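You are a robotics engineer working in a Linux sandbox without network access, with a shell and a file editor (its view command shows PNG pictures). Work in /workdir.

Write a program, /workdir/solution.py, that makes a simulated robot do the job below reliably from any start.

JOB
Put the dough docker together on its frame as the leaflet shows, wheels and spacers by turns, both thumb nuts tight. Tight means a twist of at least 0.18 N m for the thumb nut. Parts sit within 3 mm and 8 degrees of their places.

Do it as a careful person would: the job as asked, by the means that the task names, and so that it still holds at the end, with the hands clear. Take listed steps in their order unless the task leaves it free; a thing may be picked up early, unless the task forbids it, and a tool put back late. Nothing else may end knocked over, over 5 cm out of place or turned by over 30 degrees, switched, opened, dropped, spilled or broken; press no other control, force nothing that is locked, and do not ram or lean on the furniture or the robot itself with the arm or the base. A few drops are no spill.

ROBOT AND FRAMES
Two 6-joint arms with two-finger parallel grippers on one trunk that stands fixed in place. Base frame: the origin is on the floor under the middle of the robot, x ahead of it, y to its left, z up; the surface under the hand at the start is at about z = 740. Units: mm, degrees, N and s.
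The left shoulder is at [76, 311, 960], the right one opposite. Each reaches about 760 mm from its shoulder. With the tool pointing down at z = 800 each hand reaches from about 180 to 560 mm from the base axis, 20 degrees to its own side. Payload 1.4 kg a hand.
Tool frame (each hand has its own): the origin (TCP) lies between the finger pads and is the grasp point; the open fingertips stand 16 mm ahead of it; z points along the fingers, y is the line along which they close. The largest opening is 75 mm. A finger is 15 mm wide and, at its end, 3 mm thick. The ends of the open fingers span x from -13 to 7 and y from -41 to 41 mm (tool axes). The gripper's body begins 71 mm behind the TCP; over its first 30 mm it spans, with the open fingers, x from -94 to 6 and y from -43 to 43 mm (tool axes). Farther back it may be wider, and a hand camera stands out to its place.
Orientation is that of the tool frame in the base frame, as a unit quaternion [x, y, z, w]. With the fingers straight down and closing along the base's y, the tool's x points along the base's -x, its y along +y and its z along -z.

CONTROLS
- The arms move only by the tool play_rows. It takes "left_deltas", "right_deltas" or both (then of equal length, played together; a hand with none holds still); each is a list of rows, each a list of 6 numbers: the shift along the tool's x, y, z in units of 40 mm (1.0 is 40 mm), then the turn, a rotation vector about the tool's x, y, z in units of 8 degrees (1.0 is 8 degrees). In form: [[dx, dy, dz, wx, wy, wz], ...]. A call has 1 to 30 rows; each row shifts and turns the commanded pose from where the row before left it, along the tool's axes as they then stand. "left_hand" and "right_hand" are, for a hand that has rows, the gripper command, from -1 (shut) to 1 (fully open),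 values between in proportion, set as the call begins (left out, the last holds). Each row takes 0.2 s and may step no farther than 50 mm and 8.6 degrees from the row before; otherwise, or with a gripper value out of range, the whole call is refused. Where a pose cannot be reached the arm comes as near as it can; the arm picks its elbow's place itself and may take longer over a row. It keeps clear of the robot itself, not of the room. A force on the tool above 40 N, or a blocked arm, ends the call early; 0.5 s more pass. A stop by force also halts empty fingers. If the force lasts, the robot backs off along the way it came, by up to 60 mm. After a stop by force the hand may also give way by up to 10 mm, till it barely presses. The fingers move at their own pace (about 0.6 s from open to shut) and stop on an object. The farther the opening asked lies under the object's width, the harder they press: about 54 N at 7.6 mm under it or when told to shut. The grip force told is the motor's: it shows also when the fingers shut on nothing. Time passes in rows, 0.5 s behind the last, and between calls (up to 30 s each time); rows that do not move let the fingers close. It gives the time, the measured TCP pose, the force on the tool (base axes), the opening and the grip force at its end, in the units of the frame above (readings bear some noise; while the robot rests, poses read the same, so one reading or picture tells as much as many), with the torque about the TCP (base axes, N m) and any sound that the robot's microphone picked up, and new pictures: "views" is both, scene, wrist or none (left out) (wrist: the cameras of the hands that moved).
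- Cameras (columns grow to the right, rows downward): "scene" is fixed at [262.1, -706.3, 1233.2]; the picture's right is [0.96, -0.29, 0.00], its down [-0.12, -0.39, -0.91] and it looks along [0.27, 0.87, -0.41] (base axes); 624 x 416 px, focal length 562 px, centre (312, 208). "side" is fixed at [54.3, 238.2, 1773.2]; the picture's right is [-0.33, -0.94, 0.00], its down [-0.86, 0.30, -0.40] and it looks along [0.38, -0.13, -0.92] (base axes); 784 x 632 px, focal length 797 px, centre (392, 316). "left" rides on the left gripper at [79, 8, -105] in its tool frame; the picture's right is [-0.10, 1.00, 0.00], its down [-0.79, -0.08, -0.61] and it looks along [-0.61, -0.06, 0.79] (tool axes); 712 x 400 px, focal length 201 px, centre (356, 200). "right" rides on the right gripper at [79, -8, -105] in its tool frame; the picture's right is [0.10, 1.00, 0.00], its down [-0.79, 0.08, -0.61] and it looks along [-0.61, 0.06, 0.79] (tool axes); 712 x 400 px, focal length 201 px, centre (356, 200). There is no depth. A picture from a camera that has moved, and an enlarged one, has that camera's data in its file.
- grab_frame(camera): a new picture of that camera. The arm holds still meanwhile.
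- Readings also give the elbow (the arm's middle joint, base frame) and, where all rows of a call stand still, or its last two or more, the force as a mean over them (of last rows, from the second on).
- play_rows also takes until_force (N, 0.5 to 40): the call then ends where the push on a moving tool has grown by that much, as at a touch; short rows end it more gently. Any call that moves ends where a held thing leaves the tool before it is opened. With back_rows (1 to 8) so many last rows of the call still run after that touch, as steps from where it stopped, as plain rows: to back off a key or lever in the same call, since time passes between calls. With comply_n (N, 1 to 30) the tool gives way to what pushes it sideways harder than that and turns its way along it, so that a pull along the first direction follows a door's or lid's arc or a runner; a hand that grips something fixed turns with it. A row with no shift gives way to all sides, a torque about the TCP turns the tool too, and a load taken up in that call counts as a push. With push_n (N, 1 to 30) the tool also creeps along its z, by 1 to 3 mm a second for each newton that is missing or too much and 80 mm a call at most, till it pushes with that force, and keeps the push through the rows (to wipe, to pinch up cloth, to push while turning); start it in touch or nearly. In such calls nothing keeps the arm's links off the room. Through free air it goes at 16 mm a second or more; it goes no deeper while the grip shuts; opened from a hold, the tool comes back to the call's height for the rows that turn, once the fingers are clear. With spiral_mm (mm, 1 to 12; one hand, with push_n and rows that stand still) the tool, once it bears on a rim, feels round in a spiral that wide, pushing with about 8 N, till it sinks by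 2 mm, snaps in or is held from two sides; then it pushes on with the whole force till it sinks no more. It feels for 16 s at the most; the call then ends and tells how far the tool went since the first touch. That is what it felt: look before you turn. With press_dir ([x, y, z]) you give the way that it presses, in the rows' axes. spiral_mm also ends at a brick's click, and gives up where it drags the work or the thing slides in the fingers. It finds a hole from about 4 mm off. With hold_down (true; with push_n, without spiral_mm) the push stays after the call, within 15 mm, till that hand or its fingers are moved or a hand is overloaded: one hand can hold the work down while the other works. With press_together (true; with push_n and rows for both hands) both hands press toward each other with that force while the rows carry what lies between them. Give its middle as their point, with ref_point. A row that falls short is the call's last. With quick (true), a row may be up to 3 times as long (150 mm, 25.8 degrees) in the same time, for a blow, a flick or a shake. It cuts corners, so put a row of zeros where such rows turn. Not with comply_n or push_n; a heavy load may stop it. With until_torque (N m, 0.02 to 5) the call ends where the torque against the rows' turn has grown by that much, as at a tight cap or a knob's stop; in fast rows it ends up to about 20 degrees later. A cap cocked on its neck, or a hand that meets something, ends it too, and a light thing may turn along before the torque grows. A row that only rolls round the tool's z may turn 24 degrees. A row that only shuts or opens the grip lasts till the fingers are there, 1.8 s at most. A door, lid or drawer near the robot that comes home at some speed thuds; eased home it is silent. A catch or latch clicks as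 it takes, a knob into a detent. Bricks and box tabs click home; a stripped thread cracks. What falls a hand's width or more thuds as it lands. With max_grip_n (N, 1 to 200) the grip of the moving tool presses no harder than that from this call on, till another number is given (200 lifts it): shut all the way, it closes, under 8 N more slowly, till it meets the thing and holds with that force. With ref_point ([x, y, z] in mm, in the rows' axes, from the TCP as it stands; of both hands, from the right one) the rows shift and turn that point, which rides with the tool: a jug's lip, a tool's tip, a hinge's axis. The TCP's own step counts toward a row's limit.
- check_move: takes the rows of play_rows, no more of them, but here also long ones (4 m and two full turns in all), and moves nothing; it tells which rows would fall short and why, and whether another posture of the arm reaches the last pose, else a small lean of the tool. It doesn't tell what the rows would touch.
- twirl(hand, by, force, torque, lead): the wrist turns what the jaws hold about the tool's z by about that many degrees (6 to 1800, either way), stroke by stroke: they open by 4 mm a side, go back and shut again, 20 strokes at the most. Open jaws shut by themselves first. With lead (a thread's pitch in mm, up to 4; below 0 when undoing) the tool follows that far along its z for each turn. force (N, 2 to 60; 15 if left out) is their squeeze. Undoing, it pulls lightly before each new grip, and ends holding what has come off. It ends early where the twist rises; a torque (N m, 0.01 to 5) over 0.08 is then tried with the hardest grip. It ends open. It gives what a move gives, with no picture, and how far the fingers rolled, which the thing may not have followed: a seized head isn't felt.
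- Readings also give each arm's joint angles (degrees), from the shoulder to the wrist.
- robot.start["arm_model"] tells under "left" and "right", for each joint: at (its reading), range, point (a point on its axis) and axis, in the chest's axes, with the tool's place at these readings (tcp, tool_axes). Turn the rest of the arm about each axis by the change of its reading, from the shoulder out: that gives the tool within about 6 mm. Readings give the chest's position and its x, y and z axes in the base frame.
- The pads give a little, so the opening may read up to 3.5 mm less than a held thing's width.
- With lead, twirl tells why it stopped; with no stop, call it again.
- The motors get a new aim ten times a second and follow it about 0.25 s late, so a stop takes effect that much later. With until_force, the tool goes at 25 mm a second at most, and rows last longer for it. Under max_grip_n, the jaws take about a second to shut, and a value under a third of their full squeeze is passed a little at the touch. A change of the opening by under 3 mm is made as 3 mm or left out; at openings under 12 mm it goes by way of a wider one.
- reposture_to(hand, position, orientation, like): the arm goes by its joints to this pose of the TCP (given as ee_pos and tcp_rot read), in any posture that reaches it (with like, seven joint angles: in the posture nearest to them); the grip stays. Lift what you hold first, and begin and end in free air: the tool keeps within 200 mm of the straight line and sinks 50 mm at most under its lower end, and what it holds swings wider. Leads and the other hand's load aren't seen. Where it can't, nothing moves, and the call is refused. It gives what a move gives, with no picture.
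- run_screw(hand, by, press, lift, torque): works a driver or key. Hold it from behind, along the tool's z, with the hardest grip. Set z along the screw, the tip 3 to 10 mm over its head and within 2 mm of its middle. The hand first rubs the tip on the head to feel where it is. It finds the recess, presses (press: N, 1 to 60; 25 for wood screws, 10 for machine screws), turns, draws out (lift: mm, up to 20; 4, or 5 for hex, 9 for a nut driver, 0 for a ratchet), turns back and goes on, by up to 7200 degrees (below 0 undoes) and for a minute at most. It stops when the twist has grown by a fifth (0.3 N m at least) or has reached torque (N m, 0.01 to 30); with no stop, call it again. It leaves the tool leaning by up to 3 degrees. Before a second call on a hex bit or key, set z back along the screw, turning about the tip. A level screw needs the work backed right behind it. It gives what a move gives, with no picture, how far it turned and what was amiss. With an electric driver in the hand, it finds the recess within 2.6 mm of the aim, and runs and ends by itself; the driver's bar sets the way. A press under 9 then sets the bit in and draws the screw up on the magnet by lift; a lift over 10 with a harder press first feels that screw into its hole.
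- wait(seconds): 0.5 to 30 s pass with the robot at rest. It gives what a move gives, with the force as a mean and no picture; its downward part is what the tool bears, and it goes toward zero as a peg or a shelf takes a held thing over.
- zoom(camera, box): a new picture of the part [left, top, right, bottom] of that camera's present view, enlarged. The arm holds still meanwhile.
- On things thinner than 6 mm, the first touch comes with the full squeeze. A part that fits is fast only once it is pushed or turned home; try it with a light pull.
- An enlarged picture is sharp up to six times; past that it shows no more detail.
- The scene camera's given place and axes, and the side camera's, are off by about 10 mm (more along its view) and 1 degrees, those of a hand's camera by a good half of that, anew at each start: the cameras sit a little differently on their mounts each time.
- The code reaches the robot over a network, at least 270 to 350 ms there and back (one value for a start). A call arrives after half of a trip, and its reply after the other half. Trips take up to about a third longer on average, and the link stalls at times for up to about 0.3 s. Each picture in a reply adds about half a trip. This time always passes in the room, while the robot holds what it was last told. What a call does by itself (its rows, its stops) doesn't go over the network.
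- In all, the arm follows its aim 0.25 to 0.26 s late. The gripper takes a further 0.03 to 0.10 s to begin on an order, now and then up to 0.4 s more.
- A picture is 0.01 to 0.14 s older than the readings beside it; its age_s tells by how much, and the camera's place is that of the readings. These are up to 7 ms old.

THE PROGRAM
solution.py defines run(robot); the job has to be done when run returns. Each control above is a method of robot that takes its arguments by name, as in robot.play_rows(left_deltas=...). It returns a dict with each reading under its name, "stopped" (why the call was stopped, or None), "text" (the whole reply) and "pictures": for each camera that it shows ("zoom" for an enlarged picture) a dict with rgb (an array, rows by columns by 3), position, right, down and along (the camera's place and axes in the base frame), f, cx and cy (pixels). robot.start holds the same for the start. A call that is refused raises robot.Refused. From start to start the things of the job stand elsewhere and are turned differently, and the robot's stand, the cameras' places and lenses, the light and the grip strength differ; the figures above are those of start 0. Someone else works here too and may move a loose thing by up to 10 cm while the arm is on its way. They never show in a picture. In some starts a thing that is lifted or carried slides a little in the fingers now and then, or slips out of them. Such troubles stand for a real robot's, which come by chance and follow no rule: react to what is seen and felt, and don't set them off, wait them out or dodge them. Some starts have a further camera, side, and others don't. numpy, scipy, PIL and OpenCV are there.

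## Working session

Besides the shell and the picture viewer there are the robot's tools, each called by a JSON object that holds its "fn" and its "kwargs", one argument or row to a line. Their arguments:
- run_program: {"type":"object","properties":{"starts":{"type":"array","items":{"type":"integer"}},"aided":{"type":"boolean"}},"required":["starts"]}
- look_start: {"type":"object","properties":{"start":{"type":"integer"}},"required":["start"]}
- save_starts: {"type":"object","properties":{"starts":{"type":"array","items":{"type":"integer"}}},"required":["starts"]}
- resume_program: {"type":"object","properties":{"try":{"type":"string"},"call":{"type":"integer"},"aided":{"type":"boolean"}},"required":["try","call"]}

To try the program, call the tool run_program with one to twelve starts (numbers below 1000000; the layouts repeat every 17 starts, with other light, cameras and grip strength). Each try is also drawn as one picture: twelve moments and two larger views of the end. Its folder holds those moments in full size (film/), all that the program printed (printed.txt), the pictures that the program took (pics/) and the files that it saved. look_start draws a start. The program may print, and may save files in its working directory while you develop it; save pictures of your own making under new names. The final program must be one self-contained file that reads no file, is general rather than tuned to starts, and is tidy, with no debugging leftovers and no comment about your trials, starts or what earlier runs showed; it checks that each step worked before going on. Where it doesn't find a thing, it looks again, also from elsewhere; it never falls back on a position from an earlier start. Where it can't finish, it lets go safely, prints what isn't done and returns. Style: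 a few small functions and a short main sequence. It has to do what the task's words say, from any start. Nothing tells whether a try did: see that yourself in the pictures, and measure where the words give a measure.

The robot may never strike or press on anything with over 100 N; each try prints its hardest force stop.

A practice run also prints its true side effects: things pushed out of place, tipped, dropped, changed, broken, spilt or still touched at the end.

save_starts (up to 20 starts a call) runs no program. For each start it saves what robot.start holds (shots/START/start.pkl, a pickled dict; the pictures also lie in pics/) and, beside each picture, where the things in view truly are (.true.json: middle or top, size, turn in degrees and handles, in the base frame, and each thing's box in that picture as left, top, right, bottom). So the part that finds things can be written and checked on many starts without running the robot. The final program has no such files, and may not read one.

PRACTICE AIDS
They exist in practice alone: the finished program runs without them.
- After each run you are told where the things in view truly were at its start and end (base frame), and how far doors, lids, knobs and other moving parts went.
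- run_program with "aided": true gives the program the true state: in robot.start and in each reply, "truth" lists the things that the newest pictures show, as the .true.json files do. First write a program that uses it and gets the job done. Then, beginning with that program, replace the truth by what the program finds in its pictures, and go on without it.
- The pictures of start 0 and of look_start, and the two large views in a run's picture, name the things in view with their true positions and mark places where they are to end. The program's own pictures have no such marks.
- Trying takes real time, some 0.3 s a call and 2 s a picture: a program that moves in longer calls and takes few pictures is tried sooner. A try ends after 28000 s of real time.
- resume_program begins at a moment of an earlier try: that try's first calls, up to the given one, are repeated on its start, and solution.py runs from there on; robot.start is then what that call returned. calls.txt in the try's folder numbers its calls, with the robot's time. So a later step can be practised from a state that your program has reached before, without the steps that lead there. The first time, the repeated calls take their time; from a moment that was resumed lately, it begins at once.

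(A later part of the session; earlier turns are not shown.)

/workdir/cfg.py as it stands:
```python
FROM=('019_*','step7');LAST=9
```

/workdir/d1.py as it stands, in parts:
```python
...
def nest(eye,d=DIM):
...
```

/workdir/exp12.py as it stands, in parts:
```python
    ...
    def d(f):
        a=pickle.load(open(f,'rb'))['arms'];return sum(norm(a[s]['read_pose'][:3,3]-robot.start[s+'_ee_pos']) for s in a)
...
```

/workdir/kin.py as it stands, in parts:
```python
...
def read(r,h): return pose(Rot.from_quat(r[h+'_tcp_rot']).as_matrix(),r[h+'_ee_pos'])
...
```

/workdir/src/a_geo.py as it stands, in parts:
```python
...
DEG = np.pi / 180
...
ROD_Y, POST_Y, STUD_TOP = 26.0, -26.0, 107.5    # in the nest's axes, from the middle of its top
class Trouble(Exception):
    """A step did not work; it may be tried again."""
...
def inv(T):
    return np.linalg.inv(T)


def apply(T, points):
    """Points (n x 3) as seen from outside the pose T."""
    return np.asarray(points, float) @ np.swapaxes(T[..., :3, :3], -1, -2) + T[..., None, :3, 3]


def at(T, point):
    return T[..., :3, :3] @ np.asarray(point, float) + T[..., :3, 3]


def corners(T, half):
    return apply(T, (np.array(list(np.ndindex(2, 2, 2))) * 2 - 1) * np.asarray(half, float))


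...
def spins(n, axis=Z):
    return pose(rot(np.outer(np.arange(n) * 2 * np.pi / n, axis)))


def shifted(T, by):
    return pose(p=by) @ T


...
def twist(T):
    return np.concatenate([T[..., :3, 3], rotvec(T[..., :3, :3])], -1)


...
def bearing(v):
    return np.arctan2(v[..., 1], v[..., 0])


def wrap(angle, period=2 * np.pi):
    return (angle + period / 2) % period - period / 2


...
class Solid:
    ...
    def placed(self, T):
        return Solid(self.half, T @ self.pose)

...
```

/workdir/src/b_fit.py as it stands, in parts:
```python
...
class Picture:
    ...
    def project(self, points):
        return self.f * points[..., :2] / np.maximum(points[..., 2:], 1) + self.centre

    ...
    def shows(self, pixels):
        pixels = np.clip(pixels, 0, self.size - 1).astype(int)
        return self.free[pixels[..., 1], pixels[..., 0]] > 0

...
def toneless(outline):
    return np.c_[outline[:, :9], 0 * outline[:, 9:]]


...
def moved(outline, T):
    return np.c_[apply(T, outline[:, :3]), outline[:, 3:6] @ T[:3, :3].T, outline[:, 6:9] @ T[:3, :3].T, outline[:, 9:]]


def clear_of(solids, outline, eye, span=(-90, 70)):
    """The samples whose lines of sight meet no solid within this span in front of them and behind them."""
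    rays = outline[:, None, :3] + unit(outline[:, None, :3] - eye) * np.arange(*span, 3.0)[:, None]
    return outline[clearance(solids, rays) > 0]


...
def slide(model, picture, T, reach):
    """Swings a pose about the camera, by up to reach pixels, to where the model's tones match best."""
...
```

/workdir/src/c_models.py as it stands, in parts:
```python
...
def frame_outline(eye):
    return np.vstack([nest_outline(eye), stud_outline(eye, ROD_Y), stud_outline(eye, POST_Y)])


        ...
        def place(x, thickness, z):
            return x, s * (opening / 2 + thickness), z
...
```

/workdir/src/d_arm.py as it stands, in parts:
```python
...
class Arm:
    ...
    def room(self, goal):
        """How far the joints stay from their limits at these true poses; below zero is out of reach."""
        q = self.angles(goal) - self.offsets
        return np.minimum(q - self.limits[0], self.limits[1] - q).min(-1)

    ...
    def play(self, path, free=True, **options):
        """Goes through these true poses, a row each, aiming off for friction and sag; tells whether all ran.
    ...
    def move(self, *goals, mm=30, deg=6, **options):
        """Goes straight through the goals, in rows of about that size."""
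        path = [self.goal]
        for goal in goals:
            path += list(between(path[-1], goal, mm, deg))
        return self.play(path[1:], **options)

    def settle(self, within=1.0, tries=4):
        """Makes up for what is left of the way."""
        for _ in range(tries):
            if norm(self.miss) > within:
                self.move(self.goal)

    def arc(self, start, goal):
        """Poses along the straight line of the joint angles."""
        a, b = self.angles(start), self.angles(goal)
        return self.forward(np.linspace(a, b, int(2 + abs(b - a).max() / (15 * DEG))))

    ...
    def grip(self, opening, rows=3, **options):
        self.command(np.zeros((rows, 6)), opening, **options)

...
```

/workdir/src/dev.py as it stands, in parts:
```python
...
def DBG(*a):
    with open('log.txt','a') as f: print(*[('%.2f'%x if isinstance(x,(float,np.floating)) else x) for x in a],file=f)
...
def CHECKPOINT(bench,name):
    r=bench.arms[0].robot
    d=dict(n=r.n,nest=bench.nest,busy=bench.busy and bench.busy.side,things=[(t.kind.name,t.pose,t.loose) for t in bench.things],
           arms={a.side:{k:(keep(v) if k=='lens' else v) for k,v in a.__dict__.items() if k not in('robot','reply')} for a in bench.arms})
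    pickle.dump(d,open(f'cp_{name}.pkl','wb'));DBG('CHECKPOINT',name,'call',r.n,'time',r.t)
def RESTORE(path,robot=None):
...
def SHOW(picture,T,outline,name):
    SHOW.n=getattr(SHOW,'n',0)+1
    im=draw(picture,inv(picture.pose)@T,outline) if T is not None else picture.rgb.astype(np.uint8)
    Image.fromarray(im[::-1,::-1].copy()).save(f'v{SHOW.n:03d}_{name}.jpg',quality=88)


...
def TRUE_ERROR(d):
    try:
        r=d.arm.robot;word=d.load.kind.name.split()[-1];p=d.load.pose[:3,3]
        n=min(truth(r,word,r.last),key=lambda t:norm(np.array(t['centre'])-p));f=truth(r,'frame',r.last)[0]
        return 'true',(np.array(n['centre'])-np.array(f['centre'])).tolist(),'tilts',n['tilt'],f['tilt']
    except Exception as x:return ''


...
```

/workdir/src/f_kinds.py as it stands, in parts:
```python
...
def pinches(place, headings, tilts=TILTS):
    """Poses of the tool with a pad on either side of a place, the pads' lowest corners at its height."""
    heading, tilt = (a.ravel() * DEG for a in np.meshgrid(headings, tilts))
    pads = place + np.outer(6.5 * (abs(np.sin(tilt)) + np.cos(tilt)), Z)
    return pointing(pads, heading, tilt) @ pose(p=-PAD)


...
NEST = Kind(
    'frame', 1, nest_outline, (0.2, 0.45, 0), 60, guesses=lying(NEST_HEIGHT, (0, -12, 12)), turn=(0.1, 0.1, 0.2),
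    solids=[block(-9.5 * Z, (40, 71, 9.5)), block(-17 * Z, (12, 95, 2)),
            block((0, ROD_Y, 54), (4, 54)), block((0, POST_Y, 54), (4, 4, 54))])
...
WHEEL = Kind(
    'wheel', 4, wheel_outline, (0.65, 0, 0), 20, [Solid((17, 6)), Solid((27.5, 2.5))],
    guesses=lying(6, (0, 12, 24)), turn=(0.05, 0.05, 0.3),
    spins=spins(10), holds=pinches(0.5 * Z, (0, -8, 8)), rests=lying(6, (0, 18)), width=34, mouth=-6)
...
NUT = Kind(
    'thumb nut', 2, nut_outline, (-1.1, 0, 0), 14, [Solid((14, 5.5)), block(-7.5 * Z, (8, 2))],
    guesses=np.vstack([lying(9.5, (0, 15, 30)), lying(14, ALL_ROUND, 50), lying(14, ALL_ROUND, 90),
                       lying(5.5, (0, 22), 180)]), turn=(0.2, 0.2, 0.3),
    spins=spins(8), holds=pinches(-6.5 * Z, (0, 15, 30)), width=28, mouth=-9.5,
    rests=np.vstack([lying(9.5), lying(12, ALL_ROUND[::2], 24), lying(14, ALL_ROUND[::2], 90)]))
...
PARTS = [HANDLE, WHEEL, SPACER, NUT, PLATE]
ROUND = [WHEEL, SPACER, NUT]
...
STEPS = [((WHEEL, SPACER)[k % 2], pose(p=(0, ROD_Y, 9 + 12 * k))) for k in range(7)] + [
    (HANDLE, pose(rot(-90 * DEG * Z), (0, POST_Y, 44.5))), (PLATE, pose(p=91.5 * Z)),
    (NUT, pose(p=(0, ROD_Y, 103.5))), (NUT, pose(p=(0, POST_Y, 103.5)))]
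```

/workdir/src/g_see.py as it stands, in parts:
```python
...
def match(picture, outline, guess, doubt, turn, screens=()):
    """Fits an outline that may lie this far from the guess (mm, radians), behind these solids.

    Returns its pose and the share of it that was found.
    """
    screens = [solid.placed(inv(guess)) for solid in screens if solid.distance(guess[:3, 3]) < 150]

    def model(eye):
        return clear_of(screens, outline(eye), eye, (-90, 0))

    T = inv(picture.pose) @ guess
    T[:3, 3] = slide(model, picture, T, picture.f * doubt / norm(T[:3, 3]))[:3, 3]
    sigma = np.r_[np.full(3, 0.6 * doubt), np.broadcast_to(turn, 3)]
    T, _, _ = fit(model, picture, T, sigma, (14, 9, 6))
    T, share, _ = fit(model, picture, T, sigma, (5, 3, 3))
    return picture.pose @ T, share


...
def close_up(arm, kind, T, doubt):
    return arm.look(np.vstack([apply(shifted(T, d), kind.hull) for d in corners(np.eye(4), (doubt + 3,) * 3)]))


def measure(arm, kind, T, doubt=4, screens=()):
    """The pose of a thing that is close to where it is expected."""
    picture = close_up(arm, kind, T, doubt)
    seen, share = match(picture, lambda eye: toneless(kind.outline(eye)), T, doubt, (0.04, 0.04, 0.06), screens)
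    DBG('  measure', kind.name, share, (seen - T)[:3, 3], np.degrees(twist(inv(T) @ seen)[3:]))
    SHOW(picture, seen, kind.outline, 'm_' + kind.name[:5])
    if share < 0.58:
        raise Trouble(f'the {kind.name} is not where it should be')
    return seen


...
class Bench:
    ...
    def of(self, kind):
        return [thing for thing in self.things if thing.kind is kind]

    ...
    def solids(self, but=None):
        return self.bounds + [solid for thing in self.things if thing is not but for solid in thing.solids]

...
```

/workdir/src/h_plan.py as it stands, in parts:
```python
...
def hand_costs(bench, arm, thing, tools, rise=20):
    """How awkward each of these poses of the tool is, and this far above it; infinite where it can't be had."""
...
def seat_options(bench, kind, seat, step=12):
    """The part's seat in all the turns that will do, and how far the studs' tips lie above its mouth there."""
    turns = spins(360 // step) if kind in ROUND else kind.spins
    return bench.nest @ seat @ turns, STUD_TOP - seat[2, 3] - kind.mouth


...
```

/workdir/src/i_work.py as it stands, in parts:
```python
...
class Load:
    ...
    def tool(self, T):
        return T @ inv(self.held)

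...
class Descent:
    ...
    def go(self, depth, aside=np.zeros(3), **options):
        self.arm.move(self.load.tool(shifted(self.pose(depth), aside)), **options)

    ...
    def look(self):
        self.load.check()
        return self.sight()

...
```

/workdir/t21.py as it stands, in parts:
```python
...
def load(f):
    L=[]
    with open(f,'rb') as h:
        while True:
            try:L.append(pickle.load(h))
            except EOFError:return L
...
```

```bash
cd /workdir; cat src/h_plan.py src/i_work.py
```

```text
# ---------------------------------------------------------------- choosing an arm and a hold

DETOUR = 2.5        # what it costs to set a part down on the way and take it anew


@dataclass
class Plan:
    cost: float
    thing: Thing
    arm: Arm
    spin: np.ndarray
    hold: np.ndarray
    rest: np.ndarray        # where the part is set down on the way, or None


def hand_costs(bench, arm, thing, tools, rise=20):
    """How awkward each of these poses of the tool is, and this far above it; infinite where it can't be had."""
    room = np.minimum(arm.room(tools), arm.room(shifted(tools, rise * Z)) + 1.5 * DEG)
    fits = (room > 2 * DEG) & (at(tools, arm.wrist)[..., 1] * np.sign(arm.base[1]) > -140)
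    points, margins = hand_points(thing.kind.opening)
    costs = np.full(room.shape, np.inf)
    for index in np.array_split(np.argwhere(fits), 1 + fits.sum() // 40):
        index = tuple(index.T)
        clouds = apply(tools[index], points)
        near = [solid for solid in bench.solids(thing) if (solid.distance(tools[index][:, :3, 3]) < 260).any()]
        gap = np.minimum(clearance(near, clouds, margins), (clouds[..., 2] - TABLE - margins).min(-1))
        costs[index] = np.where(gap > 0, 8 * DEG / room[index] + 4 / (gap + 0.5), np.inf)
    return costs


def hold_costs(bench, thing, poses):
    """For each arm, pose of the thing on the table, spin and hold."""
    tools = (poses[:, None] @ thing.kind.spins)[:, :, None] @ thing.kind.holds
    return np.array([hand_costs(bench, arm, thing, tools) for arm in bench.arms])


def seat_options(bench, kind, seat, step=12):
    """The part's seat in all the turns that will do, and how far the studs' tips lie above its mouth there."""
    turns = spins(360 // step) if kind in ROUND else kind.spins
    return bench.nest @ seat @ turns, STUD_TOP - seat[2, 3] - kind.mouth


def seat_costs(bench, thing, seat):
    """For each arm and hold. The camera has to see the part's mouth over the stud."""
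    kind = thing.kind
    seats, depth = seat_options(bench, kind, seat, 24)
    gap = max(3, depth - 50) if kind in ROUND else 3
    tools = shifted(seats, gap * Z)[:, None] @ kind.holds
    costs = 2 * np.array([hand_costs(bench, arm, thing, tools, depth - gap + 10).min(0) for arm in bench.arms])
    if kind is HANDLE:
        return np.where((kind.holds[:, 0, 0] < -0.9) & (abs(kind.holds[:, 2, 1]) > 0.9), costs, np.inf)
    tilt = np.arcsin(-kind.holds[:, 2, 0]) / DEG
    return costs + np.square((tilt - 36) / 15) + (kind is PLATE) * (kind.holds[:, 2, 3] > 8)


def open_spots(bench, thing, count=4):
    """Places on the table, well apart, with the most room round them."""
    grid = np.array([(x, y, TABLE) for x in range(300, 471, 20) for y in bench.nest[1, 3] + np.arange(-200, 421, 20)])
    room, spots = np.minimum(clearance(bench.solids(thing), grid[:, None] + 6 * Z), 110), []
    room -= abs(grid[:, 0] - 380) / 10 + abs(grid[:, 1]) / 20
    for _ in range(count):
        spots.append(grid[np.argmax(room)])
        room[norm(grid - spots[-1], axis=1) < 100] = -np.inf
    return np.array(spots)


def detours(bench, thing, seating):
    """For each arm and hold: what it costs to get on by way of the table, and where to set the part down."""
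    kind = thing.kind
    rests = (pose(p=open_spots(bench, thing))[:, None] @ kind.rests).reshape(-1, 4, 4)
    room = clearance(bench.solids(thing), apply(rests, kind.hull))
    rests, room = rests[room > 8], room[room > 8]
    lies = np.array([pose(p=[*T[:2, 3], TABLE - kind.mouth]) if 0.7 < T[2, 2] < 0.99 else T for T in rests])
    put = hold_costs(bench, thing, shifted(rests, 2 * Z)).min(2)
    take, onward = hold_costs(bench, thing, lies).min(2), seating
    for _ in range(2):
        ways = put + ((take + onward[:, None]).min((0, 2)) + DETOUR + 12 / room + (lies != rests).any((1, 2)))[:, None]
        onward = np.minimum(seating, ways.min(1))
    return ways.min(1), rests[ways.argmin(1)]


def plan(bench, thing, seat, aside=False):
    """The best way to take a part, to its seat or, with aside or if that is better, to a rest on the table."""
    kind = thing.kind
    taking = hold_costs(bench, thing, thing.pose[None])[:, 0]
    for tool in bench.failed:
        tools = thing.pose @ kind.spins[:, None] @ kind.holds
        taking += 3 * (norm(twist(inv(tool) @ tools) / np.repeat([25, 20 * DEG], 3), axis=-1) < 1)
    if clearance(bench.solids(thing), thing.hull + 9 * Z) < -2:
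        taking += np.inf
    seating = seat_costs(bench, thing, seat)
    onward, rests = seating + (np.inf if aside else 0), None
    if np.isfinite(taking.min()) and (taking + onward[:, None]).min() > taking.min() + seating.min() + DETOUR + 2:
        by_table, rests = detours(bench, thing, seating)
        direct, onward = onward <= by_table, np.minimum(onward, by_table)
    costs = taking + onward[:, None]
    a, s, h = np.unravel_index(np.argmin(costs), costs.shape)
    rest = None if rests is None or direct[a, h] else rests[a, h]
    return Plan(costs[a, s, h], thing, bench.arms[a], kind.spins[s], kind.holds[h], rest)


# ---------------------------------------------------------------- taking a part and setting it down

class Load:
    """A part between an arm's fingers."""

    def __init__(self, bench, arm, thing, T):
        self.bench, self.arm, self.thing, self.kind = bench, arm, thing, thing.kind
        self.origin, self.held = arm.goal, inv(arm.pose) @ T

    @property
    def pose(self):
        return self.arm.pose @ self.held

    @property
    def gripped(self):
        return -6 < self.arm.opening - self.kind.width < 2.5

    def tool(self, T):
        return T @ inv(self.held)

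    def check(self, doubt=4):
        """Sees how the part lies in the fingers."""
        if not self.gripped:
            raise Trouble(f'the {self.kind.name} is not in the fingers')
        seen = measure(self.arm, self.kind, self.pose, doubt, self.bench.screens(self.thing))
        self.held = inv(self.arm.pose) @ seen

    def carry(self, T):
        self.arm.travel(self.tool(T), apply(self.held, self.kind.hull))
        self.check(8)

    def release(self):
        self.thing.pose, self.bench.load = self.pose, None
        self.arm.grip(self.kind.opening)


def choose(bench, kind, seat):
    """The plan for the handiest part of a kind, or for shifting the handle if that covers the parts."""
    if not bench.loose(kind):
        bench.survey([kind])
    plans = [plan(bench, thing, seat) for thing in bench.loose(kind)]
    if not any(p.cost < np.inf for p in plans):
        plans = [plan(bench, thing, dict(STEPS)[HANDLE], aside=True) for thing in bench.loose(HANDLE)]
    if not any(p.cost < np.inf for p in plans):
        raise Trouble(f'no {kind.name} was found where a hand can take it')
    return min(plans, key=lambda p: p.cost)


def approach(bench, way):
    """Brings the hand over a part; returns where it sees the part, or None if the plan no longer suits."""
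    arm, thing, planned = way.arm, way.thing, way.thing.pose @ way.spin
    bench.use(arm)
    arm.travel(arm.raised(planned @ way.hold, 45), opening=thing.kind.opening)
    seen = bench.revise(arm, thing)
    turns = norm(twist(inv(planned) @ seen @ thing.kind.spins)[:, 3:], axis=1)
    spin = thing.kind.spins[np.argmin(turns)]
    cost = hand_costs(bench, arm, thing, (thing.pose @ spin @ way.hold)[None])[0]
    DBG('  approach', (seen - planned)[:3, 3], np.degrees(turns.min()), 'cost', cost)
    return seen @ spin if turns.min() < 12 * DEG and cost < way.cost + 1.5 else None


def take(bench, way, seen):
    arm, thing, kind = way.arm, way.thing, way.thing.kind
    arm.move(shifted(seen @ way.hold, 22 * Z), mm=15)
    arm.move(shifted(seen @ way.hold, 12 * Z), mm=5)
    seen = measure(arm, kind, seen, 5, bench.screens(thing))
    arm.move(seen @ way.hold, mm=3)
    arm.settle(1.5, 2)
    DBG('  at hold', arm.miss)
    bench.failed.append(arm.goal)
    bench.load = load = Load(bench, arm, thing, seen)
    arm.grip(0, 6, max_grip_n=kind.squeeze)
    DBG('  width', arm.opening)
    if not load.gripped:
        raise Trouble(f'the fingers missed the {kind.name}')
    arm.move(arm.raised(arm.goal, 35), mm=12)
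    load.check(6)
    bench.failed.pop()
    return load


def set_down(bench, load, rest):
    arm, rests = load.arm, rest @ load.kind.spins
    costs = hand_costs(bench, arm, load.thing, load.tool(shifted(rests, 4 * Z)))
    if costs.min() == np.inf:
        raise Trouble(f'the {load.kind.name} lies badly in the fingers')
    rest = rests[np.argmin(costs)]
    load.carry(shifted(rest, 25 * Z))
    arm.move(load.tool(shifted(rest, -Z)), mm=5, free=False)
    load.release()
    arm.move(arm.raised(arm.goal, 45), mm=12)


def fetch(bench, kind, seat):
    """Gets a part into a hand in such a way that it can be put on the frame."""
    for _ in range(8):
        way = choose(bench, kind, seat)
        DBG('plan', describe(bench, way), 't', way.arm.robot.t)
        if (seen := approach(bench, way)) is not None:
            load = take(bench, way, seen)
            if way.rest is None:
                return load
            set_down(bench, load, way.rest)
    raise Trouble(f'no good hold was had on a {kind.name}')


# ---------------------------------------------------------------- putting a part on the frame

class Descent:
    """The way of a part down its stud. Depths are those of its mouth below the stud's tip."""

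    def __init__(self, bench, load, seat):
        self.bench, self.load, self.arm, self.frame = bench, load, load.arm, bench.nest
        seats, self.full = seat_options(bench, load.kind, seat, 6)
        gaps = np.arange(1, max(2, self.full - 30), 8)
        tools = load.tool(shifted(seats, gaps[:, None, None] * Z))
        costs = hand_costs(bench, self.arm, load.thing, tools) + gaps[:, None] / 12
        costs += np.where(self.arm.room(load.tool(shifted(seats, (self.full + 12) * Z))) > DEG, 0, np.inf)
        costs += np.square(wrap(bearing(-tools[..., :3, 0]) - self.arm.azimuth(seats[0, :3, 3])) / (50 * DEG)) * (load.kind in ROUND)
        if costs.min() == np.inf:
            raise Trouble(f'the {load.kind.name} lies badly in the fingers')
        g, s = np.unravel_index(np.argmin(costs), costs.shape)
        self.seat, self.last = inv(bench.nest) @ seats[s], self.full - gaps[g]
        DBG('  descent cost', costs.min(), 'gap', gaps[g], 'heading', np.degrees(bearing(-tools[g, s, :3, 0])))

    def pose(self, depth):
        return self.frame @ shifted(self.seat, (self.full - depth) * Z)

    @property
    def error(self):
        """From the stud's tip to the part's mouth, in the frame's axes."""
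        mouth = self.load.kind.mouth * self.seat[2, :3]
        return at(inv(self.frame) @ self.load.pose, mouth) - (*self.seat[:2, 3], STUD_TOP)

    @property
    def depth(self):
        return -self.error[2]

    def go(self, depth, aside=np.zeros(3), **options):
        self.arm.move(self.load.tool(shifted(self.pose(depth), aside)), **options)

    def push(self, depth, aside=np.zeros(3)):
        """Goes on down from where the part truly is."""
        self.arm.move(shifted(self.arm.goal, aside - min(depth - self.depth, 12) * Z), mm=1.5, free=False)

    def landmarks(self, eye):
        """The outline of the frame and of the round parts last put on it, as far as the eye sees them."""
        bench, rows = self.bench, []
        placed = [(thing, inv(bench.nest) @ thing.pose) for thing in bench.things if not thing.loose]
        placed = [(thing, T) for thing, T in placed if thing.kind in PARTS] + [(self.load.thing, inv(self.frame) @ self.load.pose)] * (bench.load is not None)
        marks = sorted((pair for pair in placed if pair[0].kind in ROUND and not pair[0].loose), key=lambda pair: -pair[1][2, 3])[:2]
        for mark, T in [(None, None)] + marks:
            outline = moved(toneless(mark.kind.outline(at(inv(T), eye))), T)[::2] if mark else frame_outline(eye)
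            screens = [solid.placed(T) for thing, T in placed if thing is not mark for solid in thing.kind.solids]
            rows.append(clear_of(screens + NEST.solids[2:] * bool(mark), outline, eye, (-150, 0)))
        return np.vstack(rows)

    def sight(self, whole=False):
        """Finds the frame, or only its upper part, as the camera now sees it; tells whether it did."""
        height, half, doubt, turn = (50, (45, 75, 65), 12, 0.015) if whole else (90, (10, 35, 25), 3, 0.003)
        picture = self.arm.look(corners(shifted(self.frame, height * Z), half))
        T = inv(picture.pose) @ self.frame
        outline = self.landmarks(inv(T)[:3, 3])
        outline = outline[picture.shows(picture.project(apply(T, outline[:, :3])))]
        seen, share = match(picture, lambda eye: outline, self.frame, doubt, turn)
        SHOW(picture, seen, lambda eye: outline, 'tips')
        if share > 0.55:
            self.frame = seen
        DBG('  sight', share, at(inv(self.bench.nest) @ seen, (*self.seat[:2, 3], STUD_TOP)) - (*self.seat[:2, 3], STUD_TOP), np.degrees(twist(inv(self.bench.nest) @ seen)[3:]), 'error', self.error, 'miss', self.arm.miss, TRUE_ERROR(self))
        return share > 0.55

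    def look(self):
        self.load.check()
        return self.sight()

    def enter(self):
        """Lines the part up and tries it on the stud, until it goes on."""
        self.load.carry(self.pose(-16))
        if not self.sight(whole=True):
            raise Trouble('the frame is not to be seen in its nest')
        self.sight()
        for _ in range(24):
            self.go(-12, mm=5, free=False)
            self.go(-4, mm=3)
            if self.look() and norm(self.error[:2]) < 1.2:
                self.push(5.5, -self.error * [0.5, 0.5, 0])
                if not -1 < self.depth < 1 and self.depth < 3.5:
                    self.push(5)
                DBG('  peck', self.error)
                if self.depth > 1.5 and (self.depth > 4.5 and self.load.kind is not NUT or self.look() and self.depth > 2):
                    return
        raise Trouble(f'the {self.load.kind.name} would not go on its stud')

    def ease(self, shoulder, tries):
        """Feels its way over a shoulder of the stud; tells whether it got past."""
        for k in range(tries):
            aside = 0.3 * np.sqrt(k % 12) * rot(2.4 * k * Z) @ X
            if k:
                self.go(shoulder - 6, aside, mm=4, free=False)
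                if k % 6 == 1:
                    self.look()
            if self.depth < shoulder - 4:
                self.go(shoulder - 2, aside, mm=2, free=False)
            before = self.error
            self.push(shoulder + 4.5)
            DBG('  lower', shoulder, k, before, self.error, self.arm.reply[self.arm.side + '_ft_force'])
            if self.depth > shoulder + 1.5:
                return True
        return False

    def lower(self):
        """Lets the part down as far as the hand can go."""
        kind = self.load.kind
        if not self.ease(13, 4 if kind in ROUND else 20) or kind is HANDLE and not self.ease(19, 20):
            return
        for depth in np.linspace(self.depth, self.last, int(2 + abs(self.last - self.depth) / 15))[1:]:
            self.go(depth, mm=4, free=False)
            DBG('  down', depth, self.error, self.arm.reply[self.arm.side + '_ft_force'])
            if self.depth < depth - 6:
                return

    def find(self, depth, doubt=4):
        """How deep the part sits once it has been let go."""
        thing = self.load.thing
        self.sight()
        guess = self.frame @ inv(self.bench.nest) @ thing.pose
        guess[:3, 3] = self.pose(depth)[:3, 3]
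        seen = inv(self.frame) @ measure(self.arm, thing.kind, guess, doubt, self.bench.screens(thing))
        off = seen[:3, 3] - self.seat[:3, 3]
        DBG('  found', off, np.degrees(np.arccos(abs(seen[2, 2]))))
        if norm(off[:2]) > 3 or abs(seen[2, 2]) < np.cos(7 * DEG):
            raise Trouble(f'the {thing.kind.name} does not sit on its stud')
        thing.pose = self.bench.nest @ shifted(seen, -off * [1, 1, 0])
        return self.full - off[2]


def put_on(bench, kind, seat):
    load = fetch(bench, kind, seat)
    descent, arm, thing = Descent(bench, load, seat), load.arm, load.thing
    descent.enter()
    if kind is not NUT:
        descent.lower()
    depth = descent.depth
    load.release()
    thing.pose = bench.nest @ inv(descent.frame) @ thing.pose
    if kind is NUT:
        descent.find(depth)
        CHECKPOINT(bench, 'latched')
        tighten(descent, depth)
    else:
        depth = descent.find(descent.full, 6)
        DBG('SEATED', kind.name, depth - descent.full, 't', arm.robot.t)
    thing.loose = False
    arm.move(shifted(arm.goal, -40 * arm.goal[:3, 2] if kind is HANDLE else 30 * Z), mm=10)


def recover(bench):
    """Puts back what the hand holds, and lifts the hand."""
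    arm, load = bench.busy, bench.load
    if load and load.gripped:
        arm.travel(shifted(load.origin, 2 * Z), apply(load.held, load.kind.hull))
    if load:
        load.release()
    arm.move(arm.raised(arm.goal, 45), mm=12)


def persist(bench, step, *arguments):
    for _ in range(5):
        try:
            return step(bench, *arguments)
        except Trouble as trouble:
            DBG('TROUBLE', trouble)
            last = trouble
            recover(bench)
    raise last
```

```bash
cd /workdir; cat src/j_nut.py exp11.py exp12.py cfg.py build.sh stat.sh; ls runs; ls runs/020_start6; tail -40 runs/020_start6/log.txt
```

```text
# ---------------------------------------------------------------- tightening a nut

def sweep(descent):
    """The longest clockwise stroke round a seated nut: poses of the tool in the frame's axes."""
    bench, arm, best = descent.bench, descent.arm, []
    azimuth = (arm.azimuth(descent.pose(0)[:3, 3]) - bearing(bench.nest[:3, 0])) / DEG
    for tilt in (38, 43, 47):
        tools = pinches(descent.seat[:3, 3] - 4.5 * Z, azimuth + np.arange(56, -57, -7), [tilt])
        runs, count = ndimage.label(hand_costs(bench, arm, descent.load.thing, bench.nest @ tools, 10) < 2.5)
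        best = max([best] + [tools[runs == k + 1] for k in range(count)], key=len)
    if len(best) < 6:
        raise Trouble('there is no room to turn the thumb nut')
    DBG('  sweep', len(best), np.degrees(bearing(-best[[0, -1], :3, 0].reshape(-1, 3))), np.degrees(np.arcsin(-best[0, 2, 0])))
    return best


def tighten(descent, depth):
    arm, tools = descent.arm, sweep(descent)

    def path(depth):
        return descent.frame @ shifted(tools, (descent.full - depth) * Z)

    def tq():
        return np.array(arm.reply[arm.side + '_wrist_torque']), np.array(arm.reply[arm.side + '_ft_force'])

    arm.move(*arm.arc(arm.goal, path(depth)[0])[1:], mm=20, deg=6)
    for stroke in range(45):
        if stroke % 3 == 0 or depth > 12:
            arm.settle(1.5, 1)
            depth = descent.find(depth)
            DBG('  stroke', stroke, 'depth', depth, 'phase', np.degrees(wrap(bearing(descent.load.thing.pose[:3, 0]), 45 * DEG)), TRUE_ERROR(descent))
            if depth > descent.full - 0.9:
                CHECKPOINT(descent.bench, 'near')
                return
        done = arm.play([path(depth)[0]] * 5 + list(path(depth + 2)), free=False, opening=0, max_grip_n=25, until_torque=0.3)
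        DBG('   turned', done, arm.opening, arm.miss, *tq())
        depth += 1.25 * 7 * (len(tools) - 1) / 360
        arm.play([arm.goal] * 2 + list(path(depth)[::-1]), opening=NUT.opening + 2)


def run(robot):
    robot=Spy(robot)
    arms=[Arm(robot,h) for h in('left','right')]
    for a in arms:park(a)
    nest=find_nest(arms);nest=calibrate(arms,nest);DBG('nest',nest[:3,3],robot.t)
    bench=Bench(arms,nest);bench.survey([LEAFLET,BOARD]+PARTS)
    CHECKPOINT(bench,'survey')
    try:
        for k,(kind,seat) in enumerate(STEPS[:9]):
            persist(bench,put_on,kind,seat)
            CHECKPOINT(bench,f'step{k}')
    except Trouble as t:print('gave up',k,t)
    for a in arms:park(a)
    print(robot.t,time.process_time())
def find_cp(robot):
    import glob
    def d(f):
        a=pickle.load(open(f,'rb'))['arms'];return sum(norm(a[s]['read_pose'][:3,3]-robot.start[s+'_ee_pos']) for s in a)
    f=min(glob.glob('/workdir/runs/%s/cp_%s.pkl'%FROM),key=d);DBG(f,d(f))
    return RESTORE(f,robot)
def run(robot):
    bench=find_cp(robot);first=sum(not t.loose for t in bench.things if t.kind in PARTS)
    try:
        for k,(kind,seat) in list(enumerate(STEPS))[first:LAST+1]:
            persist(bench,put_on,kind,seat)
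            CHECKPOINT(bench,f'step{k}')
    except Trouble as t:print('gave up',k,t)
    print(time.process_time())
FROM=('019_*','step7');LAST=9
#!/bin/bash
# usage: build.sh extra.py...
cat src/[a-c]_*.py src/dev.py src/[d-y]_*.py "$@" > solution.py; python3 -m py_compile solution.py
#!/bin/bash
# per part: sightings, pecks, shoulder tries
for f in runs/$1/log.txt; do echo -n "$(basename $(dirname $f)): "; awk '/^plan/{a=$3} /descent cost/{g=$5;h=$7;s=0;p=0;l=0;m=0} /  sight/{s++} /  peck/{p++} /  lower 1[0-9] /{l++} /  lower (2[0-9]|[3-9][0-9])[ .]/{if($3>0)m++} /TROUBLE/{printf "[T %s %s %s %s] ",$3,$4,$5,$6} /SEATED/{printf "%s%s g%d h%d s%d p%d l%d m%d | ",substr($2,1,2),a,g,h,s,p,l,m} END{print ""}' $f; done
002_start4
003_start0
004_start0
004_start11
004_start2
004_start7
005_start11
005_start2
006_start0
006_start5
007_start0
007_start1
007_start13
007_start9
008_start1
008_start13
009_start11
009_start7
010_start11
010_start16
010_start7
011_start11
011_start7
012_start0
012_start1
012_start10
012_start12
012_start13
012_start14
012_start15
012_start16
012_start4
012_start9
013_start11
013_start2
013_start3
013_start7
014_start11
015_start11
016_start11
017_start11
018_start11
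019_start14
019_start5
019_start6
019_start8
020_start6
calls.txt
cp_latched.pkl
cp_step8.pkl
film
film.png
joints.pkl
log.txt
pics
printed.txt
solution.py
v001_id_side .jpg
v002_id_side .jpg
v003_id_side .jpg
v004_m_side .jpg
v005_m_side .jpg
v006_m_side .jpg
v007_tips.jpg
v008_tips.jpg
v009_m_side .jpg
v010_tips.jpg
v011_m_side .jpg
v012_tips.jpg
v013_m_side .jpg
v014_tips.jpg
v015_m_side .jpg
v016_tips.jpg
v017_tips.jpg
v018_m_side .jpg
v019_id_thumb.jpg
v020_m_thumb.jpg
v021_m_thumb.jpg
v022_m_thumb.jpg
v023_tips.jpg
v024_tips.jpg
v025_m_thumb.jpg
v026_tips.jpg
v027_m_thumb.jpg
v028_tips.jpg
v029_m_thumb.jpg
v030_tips.jpg
v031_m_thumb.jpg
v032_tips.jpg
v033_m_thumb.jpg
v034_tips.jpg
v035_tips.jpg
v036_m_thumb.jpg
v037_tips.jpg
v038_m_thumb.jpg
v039_tips.jpg
v040_m_thumb.jpg
CHECKPOINT step8 call 430 time 610.40
plan th@427,74 r c1.8 t36 h-26 t 610.40
  identify thumb nut [427.49  74.69] 0.60 [423.93  71.33 756.28]
  approach [-3.56 -3.37  6.63] 3.11 cost 0.72
  measure thumb nut 0.89 [ 6.64  3.24 -3.86] [0.03 1.56 0.06]
  at hold [ 0.25 -0.62 -0.1 ]
  width 26.60
  measure thumb nut 0.98 [ 0.68  0.03 -0.69] [-0.06 -0.25 -0.49]
  descent cost 0.76 gap 1 heading 31.86
  measure thumb nut 0.97 [ 0.29  0.47 -0.63] [-0.08 -0.02 -0.19]
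  sight 0.85 [ 2.46 -0.71  1.55] [-0.1   0.34 -1.26] error [-0.28  0.37 15.  ] miss [ 2.2  -0.19  0.57] ('true', [0.0, 26.0, 79.0], 'tilts', 0, 0)
  sight 0.87 [ 2.67 -0.65  1.37] [-0.08  0.22 -1.36] error [-0.46  0.3  15.07] miss [ 2.2  -0.19  0.46] ('true', [0.0, 26.0, 79.0], 'tilts', 0, 0)
  measure thumb nut 0.99 [ 1.06 -0.46  0.88] [ 0.07 -0.19 -0.01]
  sight 0.84 [ 3.11 -1.06  1.29] [-0.06  0.13 -1.43] error [0.03 0.24 2.14] miss [ 0.43 -0.22 -1.94] ('true', [1.0, 26.0, 66.0], 'tilts', 0, 0)
  peck [ 2.7   1.32 -0.28]
  measure thumb nut 0.96 [0.03 0.21 0.28] [ 0.15 -0.02 -0.17]
  sight 0.90 [ 2.86 -1.56  1.07] [-0.1  -0.06 -1.48] error [2.17 0.78 6.04] miss [1.78 0.16 1.76] ('true', [3.0, 26.0, 70.0], 'tilts', 0, 0)
  measure thumb nut 0.96 [ 0.44 -0.14  0.51] [ 0.02 -0.14 -0.04]
  sight 0.90 [ 2.69 -1.09  1.42] [-0.14 -0.17 -1.5 ] error [ 1.04 -0.88  3.87] miss [ 0.75 -0.43  0.2 ] ('true', [2.0, 25.0, 68.0], 'tilts', 0, 0)
  measure thumb nut 0.97 [-0.07 -0.58  0.3 ] [ 0.11 -0.05 -0.13]
  sight 0.90 [1.76 0.12 1.48] [-0.18 -0.18 -1.46] error [ 0.78 -0.37  4.17] miss [-0.24  0.77  0.2 ] ('true', [1.0, 25.0, 68.0], 'tilts', 0, 0)
  peck [-0.23 -0.58 -6.13]
  measure thumb nut 0.97 [0.46 0.24 0.87] [-0.   -0.08  0.11]
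  sight 0.82 [ 2.28 -0.29  1.44] [-0.12 -0.15 -1.4 ] error [-0.28  0.06 -5.2 ] miss [-0.39  0.54  0.43] ('true', [0.0, 26.0, 59.0], 'tilts', 0, 0)
  sight 0.68 [ 2.36 -0.57  1.34] [-0.08 -0.12 -1.35] error [-0.05  0.27 -5.49] miss [-0.1   0.45  0.03] ('true', [0.0, 26.0, 59.0], 'tilts', 0, 0)
  measure thumb nut 0.93 [-0.19  0.11 -0.03] [-0.02  0.08 -0.21]
  found [-0.19  0.11  8.27] 0.13
CHECKPOINT latched call 472 time 664.40
  sweep 17 [ 86. -26.] 38.00
  sight 0.70 [ 3.26 -0.72  1.56] [ 0.14 -0.04 -1.33] error [ 0.11  0.86 -3.55] miss [0.85 0.42 0.39] ('true', [0.0, 26.0, 59.0], 'tilts', 0, 0)
  measure thumb nut 0.94 [-0.26  0.04  0.15] [ 0.09 -0.16 -0.05]
  found [-0.26  0.04  8.44] 0.30
  stroke 0 depth 5.06 phase -13.84 ('true', [0.0, 26.0, 59.0], 'tilts', 0, 0)
   turned True 26.60 [-0.73 -0.97  1.67] [-0.08 -0.01  0.06] [-3.7 -2.8 -0.4]
   turned True 27.00 [-1.81  0.34  1.73] [ 0.02 -0.02  0.08] [-5.6 -4.7  0. ]
   turned True 27.00 [-0.6  -0.05  2.33] [-0.09  0.02  0.1 ] [-4.9 -4.2  0.3]
  sight 0.70 [ 3.03 -0.67  1.87] [ 0.15 -0.01 -1.16] error [ 2.08  0.58 -3.81] miss [1.85 0.31 1.25] ('true', [0.0, 26.0, 58.0], 'tilts', 0, 0)
  measure thumb nut 0.54 [ 0.08  0.16 -0.08] [-0.01 -0.04 -3.23]
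TROUBLE the thumb nut is not where it should be
plan th@506,-26 r c1.5 t38 h0 t 705.70
```

```bash
cd /workdir; cat runs/020_start6/printed.txt | head -30; tail -5 runs/020_start6/calls.txt | cut -c1-300; sed -n 470,490p runs/020_start6/calls.txt | cut -c1-200; python3 - <<'E'
import json,glob
f=glob.glob('shots/6/pics/*side*.true.json') or glob.glob('shots/6/**/*.true.json',recursive=True)
print(f);d=json.load(open(f[0]))
print(json.dumps([t for t in (d if isinstance(d,list) else d.get('things',d)) if 'nut' in t['name'] or 'frame' in t['name'] or 'nest' in t['name']])[:2500])
E
```

```text
Traceback (most recent call last):
  File "solution.py", line 1565, in run
    persist(bench,put_on,kind,seat)
    ~~~~~~~^^^^^^^^^^^^^^^^^^^^^^^^
  File "solution.py", line 1506, in persist
    return step(bench, *arguments)
  File "solution.py", line 1474, in put_on
    load = fetch(bench, kind, seat)
  File "solution.py", line 1335, in fetch
    if (seen := approach(bench, way)) is not None:
                ~~~~~~~~^^^^^^^^^^^^
  File "solution.py", line 1290, in approach
    seen = bench.revise(arm, thing)
  File "solution.py", line 1121, in revise
    seen = identify(picture, thing.kind, thing.place * [1, 1, 0] + TABLE * Z, 22, self.screens(thing), thing.pose)
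  File "solution.py", line 1010, in identify
    T, share = match(picture, kind.outline, guess, doubt, kind.turn, screens)
               ~~~~~^^^^^^^^^^^^^^^^^^^^^^^^^^^^^^^^^^^^^^^^^^^^^^^^^^^^^^^^^
  File "solution.py", line 999, in match
    T[:3, 3] = slide(model, picture, T, picture.f * doubt / norm(T[:3, 3]))[:3, 3]
               ~~~~~^^^^^^^^^^^^^^^^^^^^^^^^^^^^^^^^^^^^^^^^^^^^^^^^^^^^^^^
  File "solution.py", line 348, in slide
    contrast = np.log(picture.sample(places - gap) + 8) - np.log(picture.sample(places + gap) + 8)
                      ~~~~~~~~~~~~~~^^^^^^^^^^^^^^
  File "solution.py", line 198, in sample
    grid = pixels.reshape(len(pixels), -1, 2).astype(np.float32)
486 703.3 s zoom
487 703.8 s zoom
488 705.7 s play_rows
489 710.9 s play_rows
490 711.2 s zoom
470 664.4 s play_rows
471 664.7 s zoom
472 665.3 s zoom
473 669.0 s play_rows
474 670.1 s play_rows
475 670.4 s zoom
476 670.9 s zoom
477 671.4 s zoom
478 676.9 s play_rows
479 681.6 s play_rows
480 686.8 s play_rows
481 691.5 s play_rows
482 696.7 s play_rows
483 701.4 s play_rows
484 702.4 s play_rows
485 702.7 s zoom
486 703.3 s zoom
487 703.8 s zoom
488 705.7 s play_rows
489 710.9 s play_rows
490 711.2 s zoom
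['shots/6/pics/000_side.true.json']
[{"name": "thumb nut", "centre": [432.0, 68.0, 747.0], "size": [28.0, 27.0, 15.0], "yaw": 65.0, "tilt": 0, "foot_top_z": [740.0, 755.0]}, {"name": "thumb nut", "centre": [492.0, 168.0, 757.0], "size": [28.0, 27.0, 15.0], "yaw": -96.0, "tilt": 0, "foot_top_z": [750.0, 765.0], "box": [236, 299, 259, 321]}, {"name": "dough docker frame", "centre": [507.0, -60.0, 810.0], "size": [78.0, 26.0, 112.0], "yaw": -90.0, "tilt": 0, "foot_top_z": [754.0, 866.0], "box": [389, 253, 449, 296]}]
```

View /workdir/runs/020_start6/v040_m_thumb.jpg

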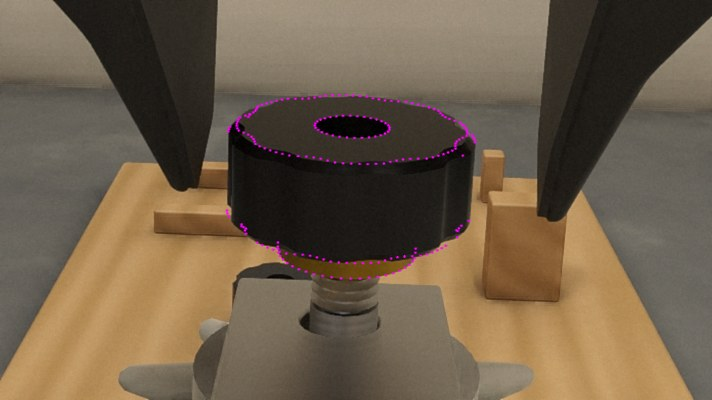

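```bash
cd /workdir; cp -r src old/src_020; python3 - <<'E'
import re
s=open('src/i_work.py').read()
a=s.index('# ---------------------------------------------------------------- putting a part on the frame')
head=s[:a]
new='''# ---------------------------------------------------------------- putting a part on the frame

class Station:
    """An arm at a part's seat. Depths are those of the part's mouth below the stud's tip."""

    def __init__(self, bench, arm, thing, seat):
        self.bench, self.arm, self.thing, self.kind, self.seat = bench, arm, thing, thing.kind, seat
        self.frame = bench.nest         # where this arm sees it
        self.tip = np.r_[seat[:2, 3], STUD_TOP]
        self.full = STUD_TOP - seat[2, 3] - thing.kind.mouth

    def pose(self, depth):
        return self.frame @ shifted(self.seat, (self.full - depth) * Z)

    def landmarks(self, eye):
        """The outline of the frame and of the round parts last put on it, as far as the eye sees them."""
        bench = self.bench
        parts = {thing: inv(bench.nest) @ thing.pose for thing in bench.things
                 if thing.kind in PARTS and not thing.loose}
        marks = sorted((thing for thing in parts if thing.kind in ROUND and thing is not self.thing),
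                       key=lambda thing: thing.place[2])[-2:]
        if bench.load:
            parts[self.thing] = inv(self.frame) @ bench.load.pose

        def screens(but=None):
            return [solid.placed(T) for thing, T in parts.items() if thing is not but for solid in thing.kind.solids]

        rows = [clear_of(screens(), frame_outline(eye), eye, (-150, 0))]
        for mark in marks:
            outline = moved(toneless(mark.kind.outline(at(inv(parts[mark]), eye))), parts[mark])
            rows.append(clear_of(screens(mark) + NEST.solids[2:], outline[::2], eye, (-150, 0)))
        return np.vstack(rows)

    def sight(self, whole=False):
        """Finds the frame, or only its upper part, as the camera now sees it; tells whether it did."""
        height, half, doubt, turn = (50, (45, 75, 65), 12, 0.015) if whole else (90, (10, 35, 25), 3, 0.003)
        picture = self.arm.look(corners(shifted(self.frame, height * Z), half))
        T = inv(picture.pose) @ self.frame
        outline = self.landmarks(inv(T)[:3, 3])
        outline = outline[picture.shows(picture.project(apply(T, outline[:, :3])))]
        seen, share = match(picture, lambda eye: outline, self.frame, doubt, turn)
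        SHOW(picture, seen, lambda eye: outline, 'tips')
        if share > 0.55:
            self.frame = seen
        DBG('  sight', share, at(inv(self.bench.nest) @ seen, self.tip) - self.tip, np.degrees(twist(inv(self.bench.nest) @ seen)[3:]), *(('error', self.error) if self.bench.load else ()), 'miss', self.arm.miss, TRUE_ERROR(self))
        return share > 0.55

    def find(self, depth, doubt=4):
        """How deep the part sits once it has been let go."""
        self.sight()
        guess = pose((self.frame @ inv(self.bench.nest) @ self.thing.pose)[:3, :3], self.pose(depth)[:3, 3])
        turns = spins(3 * len(self.kind.spins))[:3 if self.kind in (WHEEL, NUT) else 1]
        seen = inv(self.frame) @ measure(self.arm, self.kind, guess, doubt, self.bench.screens(self.thing), turns)
        off = seen[:3, 3] - self.seat[:3, 3]
        DBG('  found', off, np.degrees(np.arccos(abs(seen[2, 2]))))
        if norm(off[:2]) > 3 or abs(seen[2, 2]) < np.cos(7 * DEG):
            raise Trouble(f'the {self.kind.name} does not sit on its stud')
        self.thing.pose = self.bench.nest @ shifted(seen, -off * [1, 1, 0])
        return self.full - off[2]


class Descent(Station):
    """The way of a held part down its stud."""

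    def __init__(self, bench, load, seat):
        super().__init__(bench, load.arm, load.thing, seat)
        self.load, arm = load, load.arm
        seats = seat_options(bench, load.kind, seat, 6)[0]
        gaps = np.arange(1, max(2, self.full - 30), 8)
        tools = load.tool(shifted(seats, gaps[:, None, None] * Z))
        costs = hand_costs(bench, arm, load.thing, tools) + gaps[:, None] / 12
        costs += np.where(arm.room(load.tool(shifted(seats, (self.full + 12) * Z))) > DEG, 0, np.inf)
        if load.kind in ROUND:
            costs += np.square(wrap(bearing(-tools[..., :3, 0]) - arm.azimuth(seats[0, :3, 3])) / (50 * DEG))
        if costs.min() == np.inf:
            raise Trouble(f'the {load.kind.name} lies badly in the fingers')
        g, s = np.unravel_index(np.argmin(costs), costs.shape)
        self.seat, self.last = inv(bench.nest) @ seats[s], self.full - gaps[g]
        DBG('  descent cost', costs.min(), 'gap', gaps[g], 'heading', np.degrees(bearing(-tools[g, s, :3, 0])))

    @property
    def error(self):
        """From the stud's tip to the part's mouth, in the frame's axes."""
        return at(inv(self.frame) @ self.load.pose, self.kind.mouth * self.seat[2, :3]) - self.tip

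'''
rest=s[s.index('    @property\n    def depth(self):'):]
rest=rest[:rest.index('    def landmarks')]+rest[rest.index('    def look(self):'):]
rest=rest[:rest.index('    def find(self')].rstrip()+'\n\n\n'+rest[rest.index('def put_on'):]
open('src/i_work.py','w').write(head+new+rest)

s=open('src/g_see.py').read()
s=s.replace('''def measure(arm, kind, T, doubt=4, screens=()):
    """The pose of a thing that is close to where it is expected."""
    picture = close_up(arm, kind, T, doubt)
    seen, share = match(picture, lambda eye: toneless(kind.outline(eye)), T, doubt, (0.04, 0.04, 0.06), screens)
''','''def measure(arm, kind, T, doubt=4, screens=(), turns=spins(1)):
    """The pose of a thing that is close to where it is expected, in one of these turns."""
    picture = close_up(arm, kind, T, doubt)
    fits = [match(picture, lambda eye: toneless(kind.outline(eye)), guess, doubt, (0.04, 0.04, 0.06), screens)
            for guess in T @ turns]
    seen, share = max(fits, key=lambda result: result[1])
''')
s=s.replace('''    T = inv(picture.pose) @ guess
    T[:3, 3] = slide(''','''    T = inv(picture.pose) @ guess
    if len(model(inv(T)[:3, 3])) < 12:
        return guess, 0.0
    T[:3, 3] = slide(''')
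open('src/g_see.py','w').write(s)
s=open('src/dev.py').read()
s=s.replace("word=d.load.kind.name.split()[-1];p=d.load.pose[:3,3]","word=d.kind.name.split()[-1];p=(d.bench.load or d.thing).pose[:3,3]")
s=s.replace("'tilts',n['tilt'],f['tilt']","'tilts',n['tilt'],f['tilt'],'yaws',n['yaw'],f['yaw']")
open('src/dev.py','w').write(s)
E
cat > src/j_nut.py <<'E'
# ---------------------------------------------------------------- tightening a nut

def sweep(bench, arm, thing, seat):
    """The longest clockwise stroke round a seated nut: poses of the tool in the frame's axes."""
    azimuth, best = (arm.azimuth(thing.place) - bearing(bench.nest[:3, 0])) / DEG, []
    for tilt in (38, 43, 47):
        tools = pinches(seat[:3, 3] - 4.5 * Z, azimuth + np.arange(56, -57, -7), [tilt])
        runs, count = ndimage.label(hand_costs(bench, arm, thing, bench.nest @ tools, 10) < 2.5)
        best = max([best] + [tools[runs == k + 1] for k in range(count)], key=len)
    DBG('  sweep', arm.side, len(best))
    return best


E
cat > exp13.py <<'E'
def find_cp(robot):
    import glob
    def d(f):
        a=pickle.load(open(f,'rb'))['arms'];return sum(norm(a[s]['read_pose'][:3,3]-robot.start[s+'_ee_pos']) for s in a)
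    f=min(glob.glob('/workdir/runs/%s/cp_%s.pkl'%FROM),key=d);DBG(f,d(f))
    return RESTORE(f,robot)
def run(robot):
    bench=find_cp(robot);arm=bench.busy;seat=STEPS[9][1]
    nut=min(bench.of(NUT),key=lambda t:norm(t.place-at(bench.nest,seat[:3,3])));nut.loose=False
    st=Station(bench,arm,nut,seat);st.sight(True);depth=st.find(5.2)
    for a in bench.arms:sweep(bench,a,nut,seat)
    tools=sweep(bench,arm,nut,seat)
    def path(depth): return st.frame @ shifted(tools, (st.full - depth) * Z)
    def tq(): return np.array(arm.reply[arm.side + '_wrist_torque']), np.array(arm.reply[arm.side + '_ft_force'])
    arm.move(*arm.arc(arm.goal, path(depth)[0])[1:], mm=20, deg=6)
    for stroke in range(32):
        if stroke % 4 == 0 or depth > 12:
            arm.settle(1.5, 1)
            depth = st.find(depth)
            DBG('  stroke', stroke, 'depth', depth, 'phase', np.degrees(wrap(bearing(nut.pose[:3, 0]), 45 * DEG)))
            if depth>12:CHECKPOINT(bench, f's{stroke}')
        done = arm.play([path(depth)[0]] * 5 + list(path(depth + 2)), free=False, opening=0, max_grip_n=25, until_torque=0.3)
        DBG('   turned', done, arm.opening, arm.miss, *tq(), np.degrees(twist(inv(path(depth)[0])@arm.pose)[3:]))
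        if not done:
            print(arm.reply['text']);CHECKPOINT(bench,'stop');arm.grip(NUT.opening+2);st.find(depth);break
        depth += 1.25 * 7 * (len(tools) - 1) / 360
        arm.play([arm.goal] * 2 + list(path(depth)[::-1]), opening=NUT.opening + 2)
E
echo "FROM=('020_*','latched')" > cfg.py; ./build.sh cfg.py exp13.py
```

```text
(no output)
```

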